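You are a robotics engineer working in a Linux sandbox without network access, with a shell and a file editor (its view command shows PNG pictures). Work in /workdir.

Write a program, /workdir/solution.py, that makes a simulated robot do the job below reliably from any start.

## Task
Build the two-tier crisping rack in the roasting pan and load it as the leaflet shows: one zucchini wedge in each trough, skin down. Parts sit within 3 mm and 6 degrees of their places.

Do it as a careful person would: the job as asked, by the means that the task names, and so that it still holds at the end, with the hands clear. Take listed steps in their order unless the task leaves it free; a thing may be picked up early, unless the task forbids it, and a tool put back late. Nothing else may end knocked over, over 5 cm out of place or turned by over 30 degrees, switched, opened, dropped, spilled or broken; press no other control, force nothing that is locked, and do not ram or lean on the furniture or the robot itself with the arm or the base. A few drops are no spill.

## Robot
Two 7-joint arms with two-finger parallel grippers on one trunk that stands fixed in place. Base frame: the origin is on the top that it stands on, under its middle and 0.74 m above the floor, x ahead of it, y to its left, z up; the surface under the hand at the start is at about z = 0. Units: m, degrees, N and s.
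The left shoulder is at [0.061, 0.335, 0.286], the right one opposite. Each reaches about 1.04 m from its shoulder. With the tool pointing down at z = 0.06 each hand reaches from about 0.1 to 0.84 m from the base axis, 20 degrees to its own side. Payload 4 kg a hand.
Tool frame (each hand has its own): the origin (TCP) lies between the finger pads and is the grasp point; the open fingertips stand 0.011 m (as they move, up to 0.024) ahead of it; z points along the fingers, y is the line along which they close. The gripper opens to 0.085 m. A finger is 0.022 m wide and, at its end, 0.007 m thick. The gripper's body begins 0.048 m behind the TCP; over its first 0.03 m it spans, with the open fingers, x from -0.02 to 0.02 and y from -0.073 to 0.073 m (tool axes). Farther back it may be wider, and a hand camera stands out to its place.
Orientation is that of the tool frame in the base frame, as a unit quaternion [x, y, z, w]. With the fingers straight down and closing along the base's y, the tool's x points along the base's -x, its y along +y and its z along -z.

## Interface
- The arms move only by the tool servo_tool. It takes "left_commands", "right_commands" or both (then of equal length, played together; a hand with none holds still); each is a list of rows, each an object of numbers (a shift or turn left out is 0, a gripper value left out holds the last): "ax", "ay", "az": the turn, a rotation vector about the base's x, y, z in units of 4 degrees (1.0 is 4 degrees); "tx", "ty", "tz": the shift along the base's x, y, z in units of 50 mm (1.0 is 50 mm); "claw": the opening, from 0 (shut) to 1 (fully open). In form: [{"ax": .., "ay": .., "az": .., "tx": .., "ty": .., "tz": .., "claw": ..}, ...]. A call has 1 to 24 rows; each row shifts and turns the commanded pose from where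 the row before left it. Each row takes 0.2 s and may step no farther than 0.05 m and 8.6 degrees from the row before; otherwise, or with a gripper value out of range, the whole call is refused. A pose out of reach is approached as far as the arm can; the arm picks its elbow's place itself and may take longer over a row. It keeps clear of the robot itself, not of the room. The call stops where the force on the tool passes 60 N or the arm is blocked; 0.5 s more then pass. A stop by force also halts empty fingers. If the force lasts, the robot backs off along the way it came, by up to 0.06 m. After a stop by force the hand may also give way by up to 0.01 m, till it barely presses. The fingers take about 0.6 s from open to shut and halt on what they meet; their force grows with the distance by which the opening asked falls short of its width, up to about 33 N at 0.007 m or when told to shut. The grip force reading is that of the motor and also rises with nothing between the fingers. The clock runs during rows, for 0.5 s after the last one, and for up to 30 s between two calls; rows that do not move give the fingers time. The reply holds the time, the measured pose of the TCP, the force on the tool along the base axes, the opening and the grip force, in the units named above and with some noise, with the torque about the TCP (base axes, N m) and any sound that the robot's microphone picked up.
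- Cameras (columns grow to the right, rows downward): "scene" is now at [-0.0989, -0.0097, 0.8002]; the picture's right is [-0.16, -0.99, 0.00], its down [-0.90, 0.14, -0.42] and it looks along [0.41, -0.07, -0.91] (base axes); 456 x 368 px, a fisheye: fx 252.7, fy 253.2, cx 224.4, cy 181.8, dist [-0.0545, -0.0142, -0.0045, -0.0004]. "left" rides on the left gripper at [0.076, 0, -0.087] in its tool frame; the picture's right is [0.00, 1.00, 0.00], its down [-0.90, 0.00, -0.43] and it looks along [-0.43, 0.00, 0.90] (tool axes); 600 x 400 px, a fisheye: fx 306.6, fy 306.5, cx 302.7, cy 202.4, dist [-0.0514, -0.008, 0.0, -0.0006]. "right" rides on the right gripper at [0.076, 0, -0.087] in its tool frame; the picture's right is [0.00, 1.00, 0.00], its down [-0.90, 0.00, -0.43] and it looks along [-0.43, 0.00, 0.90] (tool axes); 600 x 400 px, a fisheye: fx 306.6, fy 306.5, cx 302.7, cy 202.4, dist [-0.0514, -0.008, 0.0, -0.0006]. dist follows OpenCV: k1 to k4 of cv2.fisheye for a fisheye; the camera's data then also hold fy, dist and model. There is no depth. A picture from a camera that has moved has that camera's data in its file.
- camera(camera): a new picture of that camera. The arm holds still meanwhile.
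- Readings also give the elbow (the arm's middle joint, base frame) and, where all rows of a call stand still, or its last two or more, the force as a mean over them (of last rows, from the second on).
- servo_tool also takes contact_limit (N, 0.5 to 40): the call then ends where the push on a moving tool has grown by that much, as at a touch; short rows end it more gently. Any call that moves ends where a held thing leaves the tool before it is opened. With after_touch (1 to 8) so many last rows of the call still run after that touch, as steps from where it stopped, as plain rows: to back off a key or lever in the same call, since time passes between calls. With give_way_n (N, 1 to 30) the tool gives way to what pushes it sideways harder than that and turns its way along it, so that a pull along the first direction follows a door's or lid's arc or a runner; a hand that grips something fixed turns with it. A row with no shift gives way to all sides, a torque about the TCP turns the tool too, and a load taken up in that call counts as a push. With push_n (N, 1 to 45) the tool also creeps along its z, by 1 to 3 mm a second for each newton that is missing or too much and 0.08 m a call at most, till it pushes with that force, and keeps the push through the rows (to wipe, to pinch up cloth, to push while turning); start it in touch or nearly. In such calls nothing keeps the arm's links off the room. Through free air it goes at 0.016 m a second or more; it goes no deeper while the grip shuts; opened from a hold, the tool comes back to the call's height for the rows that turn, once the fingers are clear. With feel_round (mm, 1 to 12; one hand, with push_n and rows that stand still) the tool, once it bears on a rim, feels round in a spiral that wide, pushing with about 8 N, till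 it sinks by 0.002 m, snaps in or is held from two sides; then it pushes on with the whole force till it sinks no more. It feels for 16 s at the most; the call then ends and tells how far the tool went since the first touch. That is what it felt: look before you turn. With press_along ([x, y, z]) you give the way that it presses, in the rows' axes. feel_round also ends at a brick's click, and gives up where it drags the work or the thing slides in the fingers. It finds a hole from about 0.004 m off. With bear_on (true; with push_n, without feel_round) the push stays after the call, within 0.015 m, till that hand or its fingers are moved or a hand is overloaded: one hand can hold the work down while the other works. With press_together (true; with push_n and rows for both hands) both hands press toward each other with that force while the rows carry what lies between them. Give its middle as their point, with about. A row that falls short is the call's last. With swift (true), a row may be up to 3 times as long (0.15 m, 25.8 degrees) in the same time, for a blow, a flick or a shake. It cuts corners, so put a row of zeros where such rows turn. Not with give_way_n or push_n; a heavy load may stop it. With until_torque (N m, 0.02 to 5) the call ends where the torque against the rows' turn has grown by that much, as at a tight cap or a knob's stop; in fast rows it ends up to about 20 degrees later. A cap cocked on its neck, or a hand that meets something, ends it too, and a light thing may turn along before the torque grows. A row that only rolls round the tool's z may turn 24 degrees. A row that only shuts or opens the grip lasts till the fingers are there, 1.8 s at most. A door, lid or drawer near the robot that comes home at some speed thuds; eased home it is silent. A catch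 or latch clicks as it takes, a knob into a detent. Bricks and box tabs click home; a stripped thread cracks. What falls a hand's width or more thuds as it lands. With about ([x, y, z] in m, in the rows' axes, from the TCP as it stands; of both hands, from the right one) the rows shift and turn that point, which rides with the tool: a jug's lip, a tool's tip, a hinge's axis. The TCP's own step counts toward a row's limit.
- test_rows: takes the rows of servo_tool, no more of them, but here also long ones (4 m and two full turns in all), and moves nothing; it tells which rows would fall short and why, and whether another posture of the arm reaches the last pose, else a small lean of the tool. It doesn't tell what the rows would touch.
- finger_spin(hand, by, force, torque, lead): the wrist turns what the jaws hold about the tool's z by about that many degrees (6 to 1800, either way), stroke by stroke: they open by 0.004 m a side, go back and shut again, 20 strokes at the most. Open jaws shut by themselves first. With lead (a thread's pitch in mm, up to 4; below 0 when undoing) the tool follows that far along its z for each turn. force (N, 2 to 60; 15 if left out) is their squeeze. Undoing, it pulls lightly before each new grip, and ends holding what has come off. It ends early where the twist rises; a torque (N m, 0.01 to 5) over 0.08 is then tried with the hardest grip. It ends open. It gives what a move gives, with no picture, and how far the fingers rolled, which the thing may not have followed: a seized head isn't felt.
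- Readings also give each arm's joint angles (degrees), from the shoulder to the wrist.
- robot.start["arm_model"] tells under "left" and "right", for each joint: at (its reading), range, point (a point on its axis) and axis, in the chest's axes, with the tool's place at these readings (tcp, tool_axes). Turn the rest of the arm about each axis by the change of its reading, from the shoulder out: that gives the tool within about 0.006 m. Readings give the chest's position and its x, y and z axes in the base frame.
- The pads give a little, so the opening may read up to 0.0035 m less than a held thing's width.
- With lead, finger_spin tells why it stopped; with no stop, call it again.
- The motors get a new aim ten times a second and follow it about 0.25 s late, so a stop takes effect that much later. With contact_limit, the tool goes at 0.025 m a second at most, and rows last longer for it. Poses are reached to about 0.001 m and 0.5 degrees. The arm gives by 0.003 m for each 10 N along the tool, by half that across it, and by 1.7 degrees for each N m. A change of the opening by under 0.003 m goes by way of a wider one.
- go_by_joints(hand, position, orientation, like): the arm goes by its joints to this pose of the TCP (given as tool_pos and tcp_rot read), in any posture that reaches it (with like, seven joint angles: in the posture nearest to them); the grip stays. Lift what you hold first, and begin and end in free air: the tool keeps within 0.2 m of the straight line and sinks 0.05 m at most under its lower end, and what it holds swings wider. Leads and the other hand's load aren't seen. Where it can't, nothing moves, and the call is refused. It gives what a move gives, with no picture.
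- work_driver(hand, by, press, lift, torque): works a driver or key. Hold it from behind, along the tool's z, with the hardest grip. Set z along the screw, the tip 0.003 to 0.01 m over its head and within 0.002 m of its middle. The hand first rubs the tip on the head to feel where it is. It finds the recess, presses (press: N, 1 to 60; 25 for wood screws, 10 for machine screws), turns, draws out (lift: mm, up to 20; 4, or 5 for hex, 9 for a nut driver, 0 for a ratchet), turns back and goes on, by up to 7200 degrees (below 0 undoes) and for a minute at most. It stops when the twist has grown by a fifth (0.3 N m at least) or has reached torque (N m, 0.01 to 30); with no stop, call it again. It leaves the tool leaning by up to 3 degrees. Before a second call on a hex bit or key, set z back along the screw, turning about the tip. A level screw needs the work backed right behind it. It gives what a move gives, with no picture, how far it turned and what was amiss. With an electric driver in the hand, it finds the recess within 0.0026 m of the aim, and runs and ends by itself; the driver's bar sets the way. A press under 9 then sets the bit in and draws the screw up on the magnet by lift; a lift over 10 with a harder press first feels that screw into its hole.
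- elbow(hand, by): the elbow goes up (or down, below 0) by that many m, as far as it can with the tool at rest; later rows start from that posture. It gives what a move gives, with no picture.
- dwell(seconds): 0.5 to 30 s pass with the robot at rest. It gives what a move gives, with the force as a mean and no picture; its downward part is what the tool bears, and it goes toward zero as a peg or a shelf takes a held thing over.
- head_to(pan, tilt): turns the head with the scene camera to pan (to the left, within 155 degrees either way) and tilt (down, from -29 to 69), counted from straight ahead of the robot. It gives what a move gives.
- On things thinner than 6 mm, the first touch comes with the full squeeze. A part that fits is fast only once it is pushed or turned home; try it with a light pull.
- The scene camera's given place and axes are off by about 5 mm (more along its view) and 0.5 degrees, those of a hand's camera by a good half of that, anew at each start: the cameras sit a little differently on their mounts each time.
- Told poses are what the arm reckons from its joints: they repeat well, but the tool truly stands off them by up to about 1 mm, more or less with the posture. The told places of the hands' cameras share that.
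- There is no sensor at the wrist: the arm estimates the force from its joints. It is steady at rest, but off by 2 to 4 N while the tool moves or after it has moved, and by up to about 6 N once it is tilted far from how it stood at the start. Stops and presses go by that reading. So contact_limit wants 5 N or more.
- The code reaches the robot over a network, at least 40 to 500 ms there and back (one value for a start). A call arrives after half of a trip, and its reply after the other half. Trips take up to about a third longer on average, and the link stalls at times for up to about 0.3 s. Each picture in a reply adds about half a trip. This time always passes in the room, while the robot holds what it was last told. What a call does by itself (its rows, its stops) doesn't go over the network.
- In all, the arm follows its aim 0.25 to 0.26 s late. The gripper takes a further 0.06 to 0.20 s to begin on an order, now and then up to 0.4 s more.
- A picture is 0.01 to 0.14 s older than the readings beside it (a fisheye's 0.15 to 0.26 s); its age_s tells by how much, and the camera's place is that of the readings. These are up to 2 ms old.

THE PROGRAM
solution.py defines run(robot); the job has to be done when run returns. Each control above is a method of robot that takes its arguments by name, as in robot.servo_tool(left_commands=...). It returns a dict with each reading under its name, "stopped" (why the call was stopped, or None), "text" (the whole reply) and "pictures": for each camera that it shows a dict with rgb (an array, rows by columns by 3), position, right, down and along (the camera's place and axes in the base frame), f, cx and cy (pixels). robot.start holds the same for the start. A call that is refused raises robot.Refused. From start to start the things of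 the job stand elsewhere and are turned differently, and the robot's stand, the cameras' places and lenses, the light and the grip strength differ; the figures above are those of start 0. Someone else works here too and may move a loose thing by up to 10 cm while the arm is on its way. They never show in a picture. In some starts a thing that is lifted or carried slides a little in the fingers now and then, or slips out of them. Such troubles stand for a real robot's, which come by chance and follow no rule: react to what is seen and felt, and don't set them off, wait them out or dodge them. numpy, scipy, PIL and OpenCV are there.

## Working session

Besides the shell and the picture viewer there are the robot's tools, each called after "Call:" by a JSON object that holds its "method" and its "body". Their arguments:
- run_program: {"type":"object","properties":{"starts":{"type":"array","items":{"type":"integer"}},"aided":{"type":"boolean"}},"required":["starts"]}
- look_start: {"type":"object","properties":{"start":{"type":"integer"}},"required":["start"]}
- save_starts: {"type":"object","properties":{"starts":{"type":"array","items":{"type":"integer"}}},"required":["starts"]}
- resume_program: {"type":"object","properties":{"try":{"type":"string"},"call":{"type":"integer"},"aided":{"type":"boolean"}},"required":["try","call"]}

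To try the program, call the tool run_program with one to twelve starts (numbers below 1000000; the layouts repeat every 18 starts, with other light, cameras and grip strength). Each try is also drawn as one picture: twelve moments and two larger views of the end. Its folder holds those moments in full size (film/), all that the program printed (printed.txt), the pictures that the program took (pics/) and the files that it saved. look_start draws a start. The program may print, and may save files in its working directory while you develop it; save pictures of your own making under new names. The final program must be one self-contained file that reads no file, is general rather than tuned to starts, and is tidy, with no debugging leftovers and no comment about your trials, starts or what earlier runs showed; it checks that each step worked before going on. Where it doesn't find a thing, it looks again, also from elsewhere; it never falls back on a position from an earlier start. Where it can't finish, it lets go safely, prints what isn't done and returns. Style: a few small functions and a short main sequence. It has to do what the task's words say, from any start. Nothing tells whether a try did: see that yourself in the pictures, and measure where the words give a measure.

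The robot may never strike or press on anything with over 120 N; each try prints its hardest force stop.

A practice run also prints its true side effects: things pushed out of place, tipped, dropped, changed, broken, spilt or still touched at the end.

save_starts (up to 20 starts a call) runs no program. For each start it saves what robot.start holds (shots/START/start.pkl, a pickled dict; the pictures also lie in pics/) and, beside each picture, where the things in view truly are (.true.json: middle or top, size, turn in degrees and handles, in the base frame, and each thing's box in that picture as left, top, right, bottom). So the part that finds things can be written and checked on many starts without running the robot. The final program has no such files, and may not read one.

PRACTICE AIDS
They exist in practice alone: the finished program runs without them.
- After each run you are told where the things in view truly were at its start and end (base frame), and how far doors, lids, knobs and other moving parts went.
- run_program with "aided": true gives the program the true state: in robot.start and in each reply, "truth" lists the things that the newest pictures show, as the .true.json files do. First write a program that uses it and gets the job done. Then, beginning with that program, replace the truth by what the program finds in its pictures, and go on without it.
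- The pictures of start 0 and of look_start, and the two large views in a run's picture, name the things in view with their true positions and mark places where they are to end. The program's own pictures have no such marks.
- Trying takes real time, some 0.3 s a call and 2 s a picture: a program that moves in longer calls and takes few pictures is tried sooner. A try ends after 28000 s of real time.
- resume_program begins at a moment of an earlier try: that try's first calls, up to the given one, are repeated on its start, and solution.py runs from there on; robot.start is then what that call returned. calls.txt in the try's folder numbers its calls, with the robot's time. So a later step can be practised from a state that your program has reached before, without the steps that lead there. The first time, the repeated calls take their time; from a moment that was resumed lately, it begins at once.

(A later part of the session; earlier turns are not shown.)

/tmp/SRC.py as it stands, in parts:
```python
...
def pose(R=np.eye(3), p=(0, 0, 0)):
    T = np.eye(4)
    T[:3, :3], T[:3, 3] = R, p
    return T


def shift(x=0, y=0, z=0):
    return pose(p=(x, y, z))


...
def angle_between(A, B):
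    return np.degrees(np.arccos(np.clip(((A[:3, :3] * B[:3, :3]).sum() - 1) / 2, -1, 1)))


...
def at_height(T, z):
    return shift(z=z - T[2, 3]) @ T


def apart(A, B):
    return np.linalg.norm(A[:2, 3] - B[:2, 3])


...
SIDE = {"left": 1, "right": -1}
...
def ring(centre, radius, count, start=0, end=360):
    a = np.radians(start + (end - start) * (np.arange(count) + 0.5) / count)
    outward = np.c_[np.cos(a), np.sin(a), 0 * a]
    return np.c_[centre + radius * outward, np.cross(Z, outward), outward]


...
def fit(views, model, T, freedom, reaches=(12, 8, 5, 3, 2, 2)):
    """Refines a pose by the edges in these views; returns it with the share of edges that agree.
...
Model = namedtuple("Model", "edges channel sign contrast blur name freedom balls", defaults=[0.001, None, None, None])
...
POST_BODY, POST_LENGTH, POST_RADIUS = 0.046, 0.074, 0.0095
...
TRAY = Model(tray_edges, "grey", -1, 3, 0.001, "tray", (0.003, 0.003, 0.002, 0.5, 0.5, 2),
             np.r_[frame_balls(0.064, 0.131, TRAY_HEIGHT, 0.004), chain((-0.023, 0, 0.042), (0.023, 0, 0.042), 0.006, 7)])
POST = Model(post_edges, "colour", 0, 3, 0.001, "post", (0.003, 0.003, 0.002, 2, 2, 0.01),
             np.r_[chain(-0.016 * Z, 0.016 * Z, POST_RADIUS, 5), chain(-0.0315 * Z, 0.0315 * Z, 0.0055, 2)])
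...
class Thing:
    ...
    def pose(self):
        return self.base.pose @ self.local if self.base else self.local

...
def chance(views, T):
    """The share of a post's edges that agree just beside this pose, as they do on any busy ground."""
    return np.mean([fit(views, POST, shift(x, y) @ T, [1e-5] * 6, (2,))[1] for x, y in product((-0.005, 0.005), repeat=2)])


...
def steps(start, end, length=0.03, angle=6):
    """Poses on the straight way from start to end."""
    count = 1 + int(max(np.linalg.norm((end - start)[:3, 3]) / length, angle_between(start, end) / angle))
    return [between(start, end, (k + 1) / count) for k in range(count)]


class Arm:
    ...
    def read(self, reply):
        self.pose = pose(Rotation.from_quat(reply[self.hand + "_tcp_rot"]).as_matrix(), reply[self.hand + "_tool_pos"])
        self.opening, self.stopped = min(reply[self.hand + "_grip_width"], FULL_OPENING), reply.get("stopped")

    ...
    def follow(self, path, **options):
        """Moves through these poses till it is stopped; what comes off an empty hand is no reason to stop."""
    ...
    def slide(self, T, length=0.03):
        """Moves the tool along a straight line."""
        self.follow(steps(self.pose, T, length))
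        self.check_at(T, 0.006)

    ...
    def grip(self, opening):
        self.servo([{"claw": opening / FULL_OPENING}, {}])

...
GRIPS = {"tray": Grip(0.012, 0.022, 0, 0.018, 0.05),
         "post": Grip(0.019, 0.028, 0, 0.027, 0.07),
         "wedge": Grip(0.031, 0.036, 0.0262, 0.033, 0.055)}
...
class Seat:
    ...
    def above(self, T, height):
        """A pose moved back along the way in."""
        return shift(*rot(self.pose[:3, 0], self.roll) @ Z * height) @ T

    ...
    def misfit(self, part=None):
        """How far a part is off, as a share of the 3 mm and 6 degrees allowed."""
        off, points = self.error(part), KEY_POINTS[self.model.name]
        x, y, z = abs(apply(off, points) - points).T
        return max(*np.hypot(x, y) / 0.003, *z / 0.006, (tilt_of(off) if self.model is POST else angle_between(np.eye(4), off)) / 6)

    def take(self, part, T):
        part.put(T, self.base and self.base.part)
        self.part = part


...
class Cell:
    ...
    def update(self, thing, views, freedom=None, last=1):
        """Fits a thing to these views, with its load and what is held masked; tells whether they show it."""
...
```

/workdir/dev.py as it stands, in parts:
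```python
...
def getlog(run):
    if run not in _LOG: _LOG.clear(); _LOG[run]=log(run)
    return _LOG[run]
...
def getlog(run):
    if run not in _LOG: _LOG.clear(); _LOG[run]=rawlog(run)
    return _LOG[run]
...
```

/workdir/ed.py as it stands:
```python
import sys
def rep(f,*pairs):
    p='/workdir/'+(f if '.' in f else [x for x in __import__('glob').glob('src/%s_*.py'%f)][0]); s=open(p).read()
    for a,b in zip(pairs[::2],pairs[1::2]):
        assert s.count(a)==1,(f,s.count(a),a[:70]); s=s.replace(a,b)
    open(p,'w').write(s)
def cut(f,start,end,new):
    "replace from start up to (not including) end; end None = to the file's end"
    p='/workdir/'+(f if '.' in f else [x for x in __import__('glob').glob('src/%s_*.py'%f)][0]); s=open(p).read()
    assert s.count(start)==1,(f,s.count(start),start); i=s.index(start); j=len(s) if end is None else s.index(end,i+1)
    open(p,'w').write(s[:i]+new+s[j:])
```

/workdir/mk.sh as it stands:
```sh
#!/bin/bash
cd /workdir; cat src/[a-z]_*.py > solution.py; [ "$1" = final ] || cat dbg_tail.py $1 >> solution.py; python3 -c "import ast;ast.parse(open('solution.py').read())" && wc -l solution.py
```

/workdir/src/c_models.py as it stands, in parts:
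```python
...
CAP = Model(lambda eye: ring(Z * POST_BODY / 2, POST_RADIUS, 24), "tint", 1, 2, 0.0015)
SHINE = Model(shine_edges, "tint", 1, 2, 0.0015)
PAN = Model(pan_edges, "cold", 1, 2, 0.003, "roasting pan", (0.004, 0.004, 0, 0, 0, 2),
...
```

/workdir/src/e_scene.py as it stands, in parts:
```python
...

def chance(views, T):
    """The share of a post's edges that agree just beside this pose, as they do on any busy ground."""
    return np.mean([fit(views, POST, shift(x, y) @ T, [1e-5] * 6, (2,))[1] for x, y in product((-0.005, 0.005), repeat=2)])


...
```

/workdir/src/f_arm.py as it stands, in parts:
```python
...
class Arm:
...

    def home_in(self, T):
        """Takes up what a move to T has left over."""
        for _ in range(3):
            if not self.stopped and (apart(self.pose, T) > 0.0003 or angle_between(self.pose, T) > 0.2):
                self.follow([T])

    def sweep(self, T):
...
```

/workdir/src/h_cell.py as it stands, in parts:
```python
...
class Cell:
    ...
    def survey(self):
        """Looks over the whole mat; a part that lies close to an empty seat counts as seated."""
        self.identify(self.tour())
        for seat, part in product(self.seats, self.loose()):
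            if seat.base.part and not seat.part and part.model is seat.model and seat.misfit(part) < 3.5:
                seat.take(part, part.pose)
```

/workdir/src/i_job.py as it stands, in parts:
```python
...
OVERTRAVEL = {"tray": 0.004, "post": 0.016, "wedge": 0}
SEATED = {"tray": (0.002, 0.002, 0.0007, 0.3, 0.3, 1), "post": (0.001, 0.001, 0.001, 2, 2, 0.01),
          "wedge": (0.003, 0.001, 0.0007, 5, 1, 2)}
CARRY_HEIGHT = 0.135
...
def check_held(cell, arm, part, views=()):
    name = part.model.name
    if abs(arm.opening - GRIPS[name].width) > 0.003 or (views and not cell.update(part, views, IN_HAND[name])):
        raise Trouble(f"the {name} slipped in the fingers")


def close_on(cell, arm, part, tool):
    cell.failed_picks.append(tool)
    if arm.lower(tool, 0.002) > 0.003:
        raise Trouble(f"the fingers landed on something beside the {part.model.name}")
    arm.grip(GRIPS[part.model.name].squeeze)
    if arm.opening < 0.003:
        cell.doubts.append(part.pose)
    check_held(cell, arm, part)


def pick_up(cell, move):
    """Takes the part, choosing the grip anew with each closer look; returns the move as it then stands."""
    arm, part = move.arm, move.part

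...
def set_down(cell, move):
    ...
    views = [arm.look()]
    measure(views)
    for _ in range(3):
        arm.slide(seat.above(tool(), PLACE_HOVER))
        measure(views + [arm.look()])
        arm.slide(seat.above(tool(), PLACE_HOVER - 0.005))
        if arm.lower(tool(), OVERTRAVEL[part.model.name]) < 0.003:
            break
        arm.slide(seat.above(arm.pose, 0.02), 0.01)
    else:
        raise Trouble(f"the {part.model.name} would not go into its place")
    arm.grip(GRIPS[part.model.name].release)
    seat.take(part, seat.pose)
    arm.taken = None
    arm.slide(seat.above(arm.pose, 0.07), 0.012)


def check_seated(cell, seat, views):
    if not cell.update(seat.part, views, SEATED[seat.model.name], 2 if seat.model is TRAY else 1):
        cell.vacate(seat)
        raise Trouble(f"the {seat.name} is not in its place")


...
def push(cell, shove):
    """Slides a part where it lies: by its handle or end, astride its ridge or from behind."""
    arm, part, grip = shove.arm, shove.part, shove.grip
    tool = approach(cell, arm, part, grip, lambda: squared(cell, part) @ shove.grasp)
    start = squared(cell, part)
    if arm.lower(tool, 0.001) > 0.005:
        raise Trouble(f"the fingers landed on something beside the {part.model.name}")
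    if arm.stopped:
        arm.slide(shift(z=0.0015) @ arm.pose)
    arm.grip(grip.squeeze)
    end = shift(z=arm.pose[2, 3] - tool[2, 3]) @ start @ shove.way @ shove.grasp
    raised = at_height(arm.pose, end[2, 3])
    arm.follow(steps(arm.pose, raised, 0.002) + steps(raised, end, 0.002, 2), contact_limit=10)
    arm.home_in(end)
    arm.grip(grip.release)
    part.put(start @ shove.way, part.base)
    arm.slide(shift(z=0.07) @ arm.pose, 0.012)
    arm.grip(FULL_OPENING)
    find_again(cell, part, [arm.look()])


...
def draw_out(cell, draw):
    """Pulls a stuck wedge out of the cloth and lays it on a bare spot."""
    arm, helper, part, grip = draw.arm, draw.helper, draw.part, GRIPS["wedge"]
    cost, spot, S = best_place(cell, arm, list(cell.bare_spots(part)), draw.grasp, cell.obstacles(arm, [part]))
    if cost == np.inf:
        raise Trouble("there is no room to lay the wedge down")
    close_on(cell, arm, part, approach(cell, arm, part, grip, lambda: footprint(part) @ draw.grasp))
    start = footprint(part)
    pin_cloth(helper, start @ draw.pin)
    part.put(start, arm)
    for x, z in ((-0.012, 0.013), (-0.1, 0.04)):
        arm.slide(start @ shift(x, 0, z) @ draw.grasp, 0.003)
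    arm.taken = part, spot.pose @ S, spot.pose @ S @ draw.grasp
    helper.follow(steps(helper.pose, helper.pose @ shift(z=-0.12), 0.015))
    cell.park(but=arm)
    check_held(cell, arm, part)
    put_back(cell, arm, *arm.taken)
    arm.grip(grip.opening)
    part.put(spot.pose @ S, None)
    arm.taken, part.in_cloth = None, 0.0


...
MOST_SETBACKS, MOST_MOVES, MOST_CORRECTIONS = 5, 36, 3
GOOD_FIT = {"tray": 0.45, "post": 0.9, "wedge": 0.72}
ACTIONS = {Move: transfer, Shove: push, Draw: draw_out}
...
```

```bash
cd /workdir && cat > e1.py <<'E'
from ed import *
rep('c','''SHINE = Model(''','''SOCKET = Model(lambda eye: ring(-Z * POST_BODY / 2, -0.008, 24), "grey", -1, 3)
SHINE = Model(''')
rep('e','''def chance(views, T):
    """The share of a post's edges that agree just beside this pose, as they do on any busy ground."""
    return np.mean([fit(views, POST, shift(x, y) @ T, [1e-5] * 6, (2,))[1] for x, y in product((-0.005, 0.005), repeat=2)])
''','''def chance(views, T, model=POST):
    """The share of edges that agree just beside this pose, as they do on any busy ground."""
    return np.mean([fit(views, model, shift(x, y) @ T, [1e-5] * 6, (2,))[1] for x, y in product((-0.005, 0.005), repeat=2)])


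def socket_filled(views, T):
    """Whether the views speak for a post in this pose rather than for the empty socket, which shows more clearly."""
    post, socket = (fit(views, model, T, [0.0005] * 3 + [0.3] * 3, (3, 2))[1] - chance(views, T, model) for model in (POST, SOCKET))
    return post > socket - 0.25
''')
rep('i','''SEATED = {"tray": (0.002, 0.002, 0.0007, 0.3, 0.3, 1), "post": (0.001, 0.001, 0.001, 2, 2, 0.01),
          "wedge": (0.003, 0.001, 0.0007, 5, 1, 2)}''','''SEATED = {"tray": (0.002, 0.002, 0.0007, 0.3, 0.3, 1), "wedge": (0.003, 0.001, 0.0007, 5, 1, 2)}''',
'''    if not cell.update(seat.part, views, SEATED[seat.model.name], 2 if seat.model is TRAY else 1):
''','''    if not (socket_filled(views, seat.part.pose) if seat.model is POST else
            cell.update(seat.part, views, SEATED[seat.model.name], 2 if seat.model is TRAY else 1)):
''','''    arm.grip(GRIPS[part.model.name].release)
    seat.take(part, seat.pose)
    arm.taken = None
    arm.slide(seat.above(arm.pose, 0.07), 0.012)
''','''    check_held(cell, arm, part)
    arm.grip(GRIPS[part.model.name].release)
    seat.take(part, seat.pose)
    arm.taken = None
    arm.withdraw(seat.above(arm.pose, 0.07))
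''','''    arm.slide(shift(z=0.07) @ arm.pose, 0.012)
''','''    arm.withdraw(shift(z=0.07) @ arm.pose)
''','''    helper.follow(steps(helper.pose, helper.pose @ shift(z=-0.12), 0.015))
''','''    helper.withdraw(helper.pose @ shift(z=-0.12))
''','''        arm.slide(seat.above(arm.pose, 0.02), 0.01)
''','''        arm.withdraw(seat.above(arm.pose, 0.02))
''','''GOOD_FIT = {"tray": 0.45, "post": 0.9, "wedge": 0.72}''','''GOOD_FIT = {"tray": 0.45, "post": 1, "wedge": 0.72}''')
rep('f','''    def home_in(self, T):
        """Takes up what a move to T has left over."""
        for _ in range(3):
            if not self.stopped and (apart(self.pose, T) > 0.0003 or angle_between(self.pose, T) > 0.2):
                self.follow([T])
''','''    def withdraw(self, T):
        """Moves slowly away from what the tool touches."""
        self.follow(steps(self.pose, T, 0.012))

    def home_in(self, T):
        """Takes up what a level move to T has left over."""
        for _ in range(3):
            if not self.stopped and (apart(self.pose, T) > 0.0003 or angle_between(self.pose, T) > 0.2):
                self.follow([at_height(T, self.pose[2, 3])])
''')
rep('h','''            if seat.base.part and not seat.part and part.model is seat.model and seat.misfit(part) < 3.5:
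                seat.take(part, part.pose)''','''            if seat.base.part and not seat.part and part.model is seat.model and seat.misfit(part) < 3.5:
                seat.take(part, seat.pose if seat.model is POST else part.pose)''')
E
python3 e1.py && ./mk.sh && grep -n "check_held(cell, arm, part)" src/i_job.py; for r in runs/038* runs/030*; do grep -h "lower gap" $r/notes.txt | head -0; done; python3 - <<'E'
exec(open('/workdir/dev.py').read())
# opening readings just before release
import collections
for run in ['038_start10','038_start11','030_start8','030_start12','030_start13','030_start14']:
    L=getlog(run); out=[]
    for i,(n,kw,o) in enumerate(L):
        for h in SIDE:
            c=kw.get(h+'_commands')
            if c and 'claw' in c[0] and round(c[0]['claw']*0.085,3) in (0.018,0.027,0.033):
                out.append('%.0f:%.1f'%(c[0]['claw']*85,1000*L[i-1][2][h+'_grip_width']))
    print(run,' '.join(out))
E
```

```text
1642 solution.py
51:    check_held(cell, arm, part)
69:    check_held(cell, arm, part)
108:    check_held(cell, arm, part)
188:    check_held(cell, arm, part)
038_start10 18:12.0 33:30.4 33:30.4 33:30.4 33:30.4 18:12.0 18:12.0 18:12.0 27:18.8 27:18.8 27:18.4 27:18.8 18:12.0 18:12.0 18:12.0 18:12.0 27:18.4 18:12.0 18:12.0
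038_start11 18:11.9 18:11.9 33:30.4 33:30.4 33:30.4 33:30.4 18:11.9 27:18.8 27:18.8 27:18.8 27:18.8 18:11.9 18:11.9 18:11.9 18:11.9 33:30.4 33:30.4 33:30.4 33:29.9 18:11.9 33:30.4 18:11.9
030_start8 18:11.8 33:30.0 33:28.5 33:30.0 18:11.8 18:11.8 33:30.0 18:11.8 18:11.8 18:11.8 27:18.9 27:18.9 27:18.9 27:18.9 18:11.8 18:11.8 18:11.8 18:11.8 33:30.0 33:30.3 33:30.0 33:30.3 18:11.8
030_start12 18:11.9 33:29.9 33:30.4 33:29.9 33:30.4 18:11.9 27:18.8 27:18.8 27:18.8 27:18.3 18:11.9 33:30.4 33:30.4 18:11.9 33:28.4 33:30.4
030_start13 18:12.1 33:30.4 33:30.4 33:30.4 33:30.4 18:12.1 18:12.1 18:12.1 27:18.9 27:18.9 27:18.9 27:18.9 18:12.1 18:12.1 18:12.1 18:12.1 33:30.4 33:30.4 33:30.1 18:12.1 18:12.1 33:30.4
030_start14 18:12.0 18:12.0 33:30.4 33:30.4 33:30.4 33:27.5 18:12.0 18:12.0 27:18.9 27:18.9 27:18.9 27:18.9 18:12.0 18:12.0 33:30.1 33:30.4 33:28.5 18:12.0 33:26.9 18:12.0
```

```bash
cd /workdir && python3 - <<'E'
from ed import *
rep('i','''    check_held(cell, arm, part)
    arm.grip(GRIPS[part.model.name].release)
''','''    arm.grip(GRIPS[part.model.name].release)
''')
E
./mk.sh; for r in runs/038* runs/030*; do echo $r $(ls -l --time-style=+%H:%M $r/pics | awk 'NR>1{print $6}' | sort | sed -n '1p;$p') $(ls -ld --time-style=+%H:%M $r/notes.txt | awk '{print $6}'); done
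```

```text
1641 solution.py
runs/038_start10 00:00 00:00 04:06
runs/038_start11 00:00 00:00 04:11
runs/030_start11 00:00 00:00 02:51
runs/030_start12 00:00 00:00 02:36
runs/030_start13 00:00 00:00 02:47
runs/030_start14 00:00 00:00 02:47
runs/030_start8 00:00 00:00 02:42
runs/030_start9 00:00 00:00 02:58
```

Call:
{"method": "run_program", "body": {"starts": [10,9,7,15,16,17], "aided": true}}

```text
start 10: the program ran to its end; ended at 1916 s after 1297 calls; force stops 0; side effects: kid tee was pushed out of place; picture: runs/039_start10/film.png
truly, at the start (base frame, m): roasting pan middle [0.302, 0.285, 0.012], turned -90.0 degrees; trough tray middle [0.28, -0.05, 0.036], turned -90.0 degrees; zucchini wedge middle [0.184, 0.706, 0.025], turned -129.0 degrees; zucchini wedge middle [0.155, 0.585, 0.015], turned 159.0 degrees; zucchini wedge middle [0.257, 0.601, 0.028], turned 86.0 degrees; zucchini wedge middle [0.29, 0.514, 0.028], turned 71.0 degrees; trough tray middle [0.418, -0.05, 0.036], turned -90.0 degrees; zucchini wedge middle [0.419, 0.743, 0.015], turned -29.0 degrees; zucchini wedge middle [0.383, 0.599, 0.028], turned -94.0 degrees; zucchini wedge middle [0.446, 0.285, 0.015], turned 69.0 degrees; zucchini wedge middle [0.292, 0.752, 0.024], turned 178.0 degrees; rack post middle [0.095, -0.115, 0.037], turned -35.0 degrees; rack post middle [0.168, 0.132, 0.037], turned -171.0 degrees; rack post middle [0.103, -0.178, 0.037], turned -1.0 degrees; rack post middle [0.138, -0.176, 0.037], turned -155.0 degrees; orange t-shirt middle [0.281, 0.836, 0.032], its own corners (two of the hem, then the upper outer ends) [[0.359, 0.84, 0.001], [0.288, 0.832, 0.001], [0.232, 0.934, 0.001], [0.34, 0.757, 0.001]], the middle of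 its top edge [0.199, 0.86, 0.005], 20% lying open
truly, at the end (base frame, m): roasting pan middle [0.302, 0.285, 0.012], turned -90.0 degrees; trough tray middle [0.303, 0.267, 0.093], turned -91.0 degrees; zucchini wedge middle [0.301, 0.249, 0.026], turned -91.0 degrees; zucchini wedge middle [0.301, 0.231, 0.09], turned 90.0 degrees; zucchini wedge middle [0.305, 0.373, 0.026], turned 89.0 degrees; trough tray middle [0.303, 0.284, 0.028], turned -91.0 degrees; zucchini wedge middle [0.301, 0.18, 0.09], turned -91.0 degrees; zucchini wedge middle [0.301, 0.197, 0.026], turned -91.0 degrees; zucchini wedge middle [0.303, 0.354, 0.09], turned 89.0 degrees; zucchini wedge middle [0.268, 0.613, 0.027], turned 174.0 degrees; rack post middle [0.349, 0.155, 0.044], turned -34.0 degrees; rack post middle [0.253, 0.157, 0.044], turned -170.0 degrees; rack post middle [0.257, 0.396, 0.044], turned 30.0 degrees; rack post middle [0.353, 0.395, 0.044], turned -103.0 degrees; red napkin middle [0.298, -0.318, 0.02], its own corners [[0.263, -0.262, 0.001], [0.216, -0.331, 0.003], [0.271, -0.399, 0.016], [0.41, -0.234, 0.024]], 24% lying open; draining platter middle [0.321, 0.574, 0.008], turned -90.0 degrees
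Setback: the wedge slipped in the fingers.
Setback: the wedge on the upper tray is not in its place.
Setback: the wedge on the upper tray is not in its place.
Setback: the wedge on the upper tray is not in its place.
Setback: the upper tray is not in its place.
Setback: the lower tray is not in its place.
Setback: the fingers landed on something beside the wedge.
Setback: the fingers landed on something beside the wedge.
Setback: the fingers landed on something beside the wedge.
Setback: the fingers landed on something beside the wedge.
Not done: lower tray missing; wedge on the lower tray missing; wedge on the lower tray missing; wedge on the lower tray missing; wedge on the lower tray missing; post missing; post missing; post missing; post missing; upper tray missing; wedge on the upper tray missing; wedge on the upper tray missing; wedge on the upper tray missing; wedge on the upper tray missing.

start 9: the program ran to its end; ended at 1497 s after 949 calls; force stops 0; side effects: none; picture: runs/039_start9/film.png
truly, at the start (base frame, m): roasting pan middle [0.336, -0.032, 0.012], turned -87.0 degrees; trough tray middle [0.28, -0.35, 0.036], turned -90.0 degrees; zucchini wedge middle [0.259, 0.32, 0.028], turned -131.0 degrees; zucchini wedge middle [0.143, 0.238, 0.015], turned 169.0 degrees; zucchini wedge middle [0.318, 0.199, 0.028], turned 43.0 degrees; zucchini wedge middle [0.114, 0.062, 0.015], turned -1.0 degrees; trough tray middle [0.418, -0.35, 0.036], turned -90.0 degrees; zucchini wedge middle [0.269, 0.436, 0.017], turned 17.0 degrees; zucchini wedge middle [0.492, 0.318, 0.022], turned -67.0 degrees; zucchini wedge middle [0.472, 0.208, 0.015], turned 6.0 degrees; zucchini wedge middle [0.408, 0.432, 0.015], turned -134.0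 degrees; rack post middle [0.485, -0.133, 0.037], turned -10.0 degrees; rack post middle [0.477, -0.171, 0.037], turned 9.0 degrees; rack post middle [0.141, -0.185, 0.037], turned 64.0 degrees; rack post middle [0.208, -0.17, 0.037], turned 151.0 degrees; leaflet middle [0.613, -0.018, 0.133], turned -91.0 degrees
truly, at the end (base frame, m): roasting pan middle [0.336, -0.032, 0.012], turned -87.0 degrees; trough tray middle [0.335, -0.032, 0.09], turned 93.0 degrees; zucchini wedge middle [0.343, -0.119, 0.088], turned 93.0 degrees; zucchini wedge middle [0.337, -0.068, 0.026], turned -87.0 degrees; trough tray middle [0.335, -0.032, 0.028], turned -87.0 degrees; zucchini wedge middle [0.341, -0.068, 0.088], turned 93.0 degrees; zucchini wedge middle [0.339, -0.119, 0.026], turned -87.0 degrees; zucchini wedge middle [0.338, 0.005, 0.088], turned -87.0 degrees; zucchini wedge middle [0.335, 0.056, 0.088], turned -87.0 degrees; rack post middle [0.377, 0.091, 0.043], turned -97.0 degrees; rack post middle [0.281, 0.086, 0.043], turned 15.0 degrees; rack post middle [0.39, -0.149, 0.043], turned 8.0 degrees; rack post middle [0.293, -0.154, 0.043], turned 60.0 degrees; orange t-shirt middle [0.27, 0.522, 0.023], its own corners (two of the hem, then the upper outer ends) [[0.36, 0.54, 0.001], [0.283, 0.536, 0.001], [0.203, 0.625, 0.001], [0.332, 0.457, 0.001]], the middle of its top edge [0.169, 0.54, 0.003], 23% lying open; red napkin middle [0.298, -0.618, 0.02], its own corners [[0.263, -0.562, 0.001], [0.216, -0.631, 0.003], [0.271, -0.699, 0.016], [0.41, -0.534, 0.024]], 24% lying open; carrier cover middle [0.375, 0.83, 0.053], turned -90.0 degrees
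Not done: upper tray out of place.

start 7: the program ran to its end; ended at 2737 s after 1618 calls; force stops 0; side effects: none; picture: runs/039_start7/film.png
truly, at the start (base frame, m): roasting pan middle [0.294, 0.073, 0.012], turned -87.0 degrees; trough tray middle [0.28, -0.25, 0.036], turned -90.0 degrees; zucchini wedge middle [0.372, 0.515, 0.015], turned 98.0 degrees; zucchini wedge middle [0.117, 0.22, 0.015], turned -155.0 degrees; zucchini wedge middle [0.387, 0.396, 0.02], turned -176.0 degrees; zucchini wedge middle [0.223, 0.299, 0.028], turned 131.0 degrees; trough tray middle [0.418, -0.25, 0.036], turned -90.0 degrees; zucchini wedge middle [0.16, 0.415, 0.015], turned 10.0 degrees; zucchini wedge middle [0.26, 0.542, 0.023], turned -167.0 degrees; zucchini wedge middle [0.467, 0.268, 0.015], turned 179.0 degrees; zucchini wedge middle [0.458, 0.141, 0.015], turned 172.0 degrees; rack post middle [0.186, -0.411, 0.037], turned 113.0 degrees; rack post middle [0.144, -0.347, 0.037], turned -144.0 degrees; rack post middle [0.183, -0.104, 0.037], turned 147.0 degrees; rack post middle [0.109, -0.053, 0.037], turned -173.0 degrees; leaflet middle [0.61, 0.075, 0.133], turned -90.0 degrees
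truly, at the end (base frame, m): roasting pan middle [0.294, 0.073, 0.012], turned -87.0 degrees; trough tray middle [0.293, 0.073, 0.09], turned -87.0 degrees; zucchini wedge middle [0.299, -0.015, 0.088], turned 93.0 degrees; zucchini wedge middle [0.29, 0.161, 0.088], turned -87.0 degrees; zucchini wedge middle [0.298, -0.016, 0.026], turned 92.0 degrees; trough tray middle [0.293, 0.072, 0.028], turned -87.0 degrees; zucchini wedge middle [0.296, 0.037, 0.088], turned 93.0 degrees; zucchini wedge middle [0.297, 0.109, 0.088], turned 93.0 degrees; zucchini wedge middle [0.294, 0.037, 0.026], turned -87.0 degrees; rack post middle [0.336, 0.195, 0.043], turned -99.0 degrees; rack post middle [0.24, 0.191, 0.043], turned 123.0 degrees; rack post middle [0.347, -0.045, 0.043], turned 127.0 degrees; rack post middle [0.251, -0.049, 0.043], turned 161.0 degrees; orange t-shirt middle [0.285, 0.629, 0.025], its own corners (two of the hem, then the upper outer ends) [[0.364, 0.641, 0.002], [0.292, 0.634, 0.002], [0.232, 0.734, 0.001], [0.339, 0.558, 0.001]], the middle of its top edge [0.197, 0.658, 0.005], 21% lying open; red napkin middle [0.297, -0.518, 0.02], its own corners [[0.263, -0.462, 0.001], [0.216, -0.531, 0.003], [0.271, -0.599, 0.016], [0.409, -0.434, 0.024]], 24% lying open; rack board middle [0.33, -0.25, 0.013], turned -90.0 degrees
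Setback: the fingers landed on something beside the wedge.
Setback: there is no room to take the wedge.
Setback: the fingers landed on something beside the wedge.
Setback: there is no room to take the wedge.
Setback: there is no room to take the wedge.
Not done: wedge on the upper tray out of place.

start 15: the program ran to its end; ended at 2684 s after 1695 calls; force stops 0; side effects: none; picture: runs/039_start15/film.png
truly, at the start (base frame, m): roasting pan middle [0.306, -0.23, 0.012], turned -89.0 degrees; trough tray middle [0.28, -0.55, 0.036], turned -90.0 degrees; zucchini wedge middle [0.133, 0.007, 0.022], turned -95.0 degrees; zucchini wedge middle [0.324, 0.224, 0.015], turned -105.0 degrees; zucchini wedge middle [0.456, -0.136, 0.015], turned 174.0 degrees; zucchini wedge middle [0.252, 0.002, 0.028], turned -95.0 degrees; trough tray middle [0.418, -0.55, 0.036], turned -90.0 degrees; zucchini wedge middle [0.502, 0.048, 0.015], turned 46.0 degrees; zucchini wedge middle [0.383, 0.06, 0.021], turned -1.0 degrees; zucchini wedge middle [0.205, 0.166, 0.029], turned 92.0 degrees; zucchini wedge middle [0.179, 0.082, 0.029], turned 67.0 degrees; rack post middle [0.106, -0.124, 0.037], turned -150.0 degrees; rack post middle [0.103, -0.673, 0.037], turned 66.0 degrees; rack post middle [0.435, -0.375, 0.037], turned 39.0 degrees; rack post middle [0.164, -0.326, 0.037], turned 67.0 degrees; leaflet middle [0.61, -0.225, 0.133], turned -90.0 degrees
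truly, at the end (base frame, m): roasting pan middle [0.306, -0.23, 0.012], turned -89.0 degrees; trough tray middle [0.308, -0.229, 0.09], turned -89.0 degrees; zucchini wedge middle [0.309, -0.192, 0.088], turned 91.0 degrees; zucchini wedge middle [0.307, -0.318, 0.026], turned -89.0 degrees; trough tray middle [0.307, -0.23, 0.028], turned -89.0 degrees; zucchini wedge middle [0.311, -0.265, 0.088], turned -89.0 degrees; zucchini wedge middle [0.311, -0.317, 0.088], turned -89.0 degrees; zucchini wedge middle [0.308, -0.141, 0.088], turned -89.0 degrees; rack post middle [0.353, -0.109, 0.043], turned -145.0 degrees; rack post middle [0.257, -0.111, 0.043], turned -143.0 degrees; rack post middle [0.358, -0.348, 0.043], turned 49.0 degrees; rack post middle [0.262, -0.35, 0.043], turned 80.0 degrees; orange t-shirt middle [0.282, 0.335, 0.031], its own corners (two of the hem, then the upper outer ends) [[0.361, 0.34, 0.001], [0.289, 0.332, 0.001], [0.233, 0.434, 0.001], [0.335, 0.256, 0.001]], the middle of its top edge [0.198, 0.359, 0.005], 21% lying open; carrier cover middle [0.375, 0.63, 0.053], turned -90.0 degrees; rack board middle [0.33, -0.55, 0.013], turned -90.0 degrees; horseradish pot middle [0.24, 0.61, 0.021], turned -90.0 degrees
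Setback: there is no room to take the wedge.
Not done: wedge on the lower tray out of place.

start 16: the program ran to its end; ended at 1104 s after 711 calls; force stops 0; side effects: none; picture: runs/039_start16/film.png
truly, at the start (base frame, m): roasting pan middle [0.28, 0.12, 0.012], turned -91.0 degrees; trough tray middle [0.28, -0.2, 0.036], turned -90.0 degrees; zucchini wedge middle [0.461, 0.228, 0.015], turned -33.0 degrees; zucchini wedge middle [0.289, 0.386, 0.028], turned -173.0 degrees; zucchini wedge middle [0.172, 0.317, 0.025], turned -87.0 degrees; zucchini wedge middle [0.389, 0.593, 0.015], turned 151.0 degrees; trough tray middle [0.418, -0.2, 0.036], turned -90.0 degrees; zucchini wedge middle [0.434, 0.484, 0.029], turned -88.0 degrees; zucchini wedge middle [0.502, 0.405, 0.015], turned -40.0 degrees; zucchini wedge middle [0.378, 0.418, 0.028], turned 112.0 degrees; zucchini wedge middle [0.106, 0.214, 0.015], turned 35.0 degrees; rack post middle [0.108, -0.033, 0.037], turned 180.0 degrees; rack post middle [0.151, 0.119, 0.037], turned -63.0 degrees; rack post middle [0.117, -0.152, 0.037], turned 59.0 degrees; rack post middle [0.164, -0.18, 0.037], turned -50.0 degrees; leaflet middle [0.61, 0.125, 0.133], turned -90.0 degrees
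truly, at the end (base frame, m): roasting pan middle [0.28, 0.12, 0.012], turned -91.0 degrees; trough tray middle [0.281, 0.12, 0.09], turned -91.0 degrees; zucchini wedge middle [0.28, 0.156, 0.088], turned 89.0 degrees; zucchini wedge middle [0.28, 0.084, 0.088], turned -91.0 degrees; zucchini wedge middle [0.278, 0.032, 0.088], turned 89.0 degrees; trough tray middle [0.281, 0.119, 0.028], turned -91.0 degrees; zucchini wedge middle [0.28, 0.084, 0.026], turned -92.0 degrees; zucchini wedge middle [0.279, 0.032, 0.026], turned 89.0 degrees; zucchini wedge middle [0.282, 0.208, 0.088], turned 88.0 degrees; rack post middle [0.235, 0.241, 0.043], turned -152.0 degrees; rack post middle [0.332, 0.239, 0.043], turned -58.0 degrees; rack post middle [0.23, 0.001, 0.043], turned 33.0 degrees; rack post middle [0.326, -0.001, 0.043], turned -107.0 degrees; orange t-shirt middle [0.282, 0.686, 0.032], its own corners (two of the hem, then the upper outer ends) [[0.361, 0.69, 0.001], [0.289, 0.682, 0.001], [0.233, 0.784, 0.001], [0.336, 0.609, 0.001]], the middle of its top edge [0.198, 0.709, 0.005], 20% lying open; red napkin middle [0.298, -0.468, 0.02], its own corners [[0.263, -0.412, 0.001], [0.216, -0.481, 0.003], [0.271, -0.549, 0.016], [0.41, -0.384, 0.024]], 24% lying open; draining platter middle [0.32, 0.425, 0.008], turned -90.0 degrees
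The rack is built and loaded.

start 17: the program ran to its end; ended at 1000 s after 631 calls; force stops 0; side effects: none; picture: runs/039_start17/film.png
truly, at the start (base frame, m): roasting pan middle [0.309, -0.133, 0.012], turned -91.0 degrees; trough tray middle [0.28, -0.45, 0.036], turned -90.0 degrees; zucchini wedge middle [0.178, 0.27, 0.026], turned 56.0 degrees; zucchini wedge middle [0.146, 0.17, 0.015], turned -140.0 degrees; zucchini wedge middle [0.103, -0.103, 0.015], turned -131.0 degrees; zucchini wedge middle [0.157, 0.079, 0.024], turned 100.0 degrees; trough tray middle [0.418, -0.45, 0.036], turned -90.0 degrees; zucchini wedge middle [0.34, 0.212, 0.028], turned -91.0 degrees; zucchini wedge middle [0.477, 0.199, 0.015], turned -9.0 degrees; zucchini wedge middle [0.442, -0.098, 0.015], turned -16.0 degrees; zucchini wedge middle [0.378, 0.096, 0.028], turned -93.0 degrees; rack post middle [0.476, -0.26, 0.037], turned -76.0 degrees; rack post middle [0.191, -0.516, 0.049], turned 30.0 degrees; rack post middle [0.149, -0.32, 0.037], turned -51.0 degrees; rack post middle [0.141, -0.589, 0.037], turned -67.0 degrees; leaflet middle [0.613, -0.119, 0.133], turned -91.0 degrees
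truly, at the end (base frame, m): roasting pan middle [0.309, -0.133, 0.012], turned -91.0 degrees; trough tray middle [0.31, -0.133, 0.09], turned -91.0 degrees; zucchini wedge middle [0.309, -0.168, 0.088], turned 89.0 degrees; zucchini wedge middle [0.308, -0.222, 0.088], turned -91.0 degrees; zucchini wedge middle [0.311, -0.046, 0.088], turned 89.0 degrees; trough tray middle [0.309, -0.133, 0.028], turned -91.0 degrees; zucchini wedge middle [0.31, -0.097, 0.088], turned -91.0 degrees; zucchini wedge middle [0.307, -0.17, 0.026], turned 89.0 degrees; zucchini wedge middle [0.307, -0.222, 0.026], turned -91.0 degrees; rack post middle [0.36, -0.014, 0.043], turned -47.0 degrees; rack post middle [0.356, -0.254, 0.043], turned 16.0 degrees; rack post middle [0.26, -0.252, 0.043], turned 8.0 degrees; rack post middle [0.264, -0.012, 0.043], turned 80.0 degrees; carrier cover middle [0.375, 0.73, 0.053], turned -90.0 degrees; red napkin middle [0.298, -0.718, 0.02], its own corners [[0.263, -0.662, 0.001], [0.216, -0.731, 0.003], [0.271, -0.799, 0.016], [0.41, -0.634, 0.024]], 24% lying open; orange t-shirt middle [0.282, 0.436, 0.032], its own corners (two of the hem, then the upper outer ends) [[0.361, 0.44, 0.001], [0.289, 0.432, 0.001], [0.233, 0.534, 0.001], [0.337, 0.359, 0.001]], the middle of its top edge [0.198, 0.459, 0.005], 20% lying open
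The rack is built and loaded.
```

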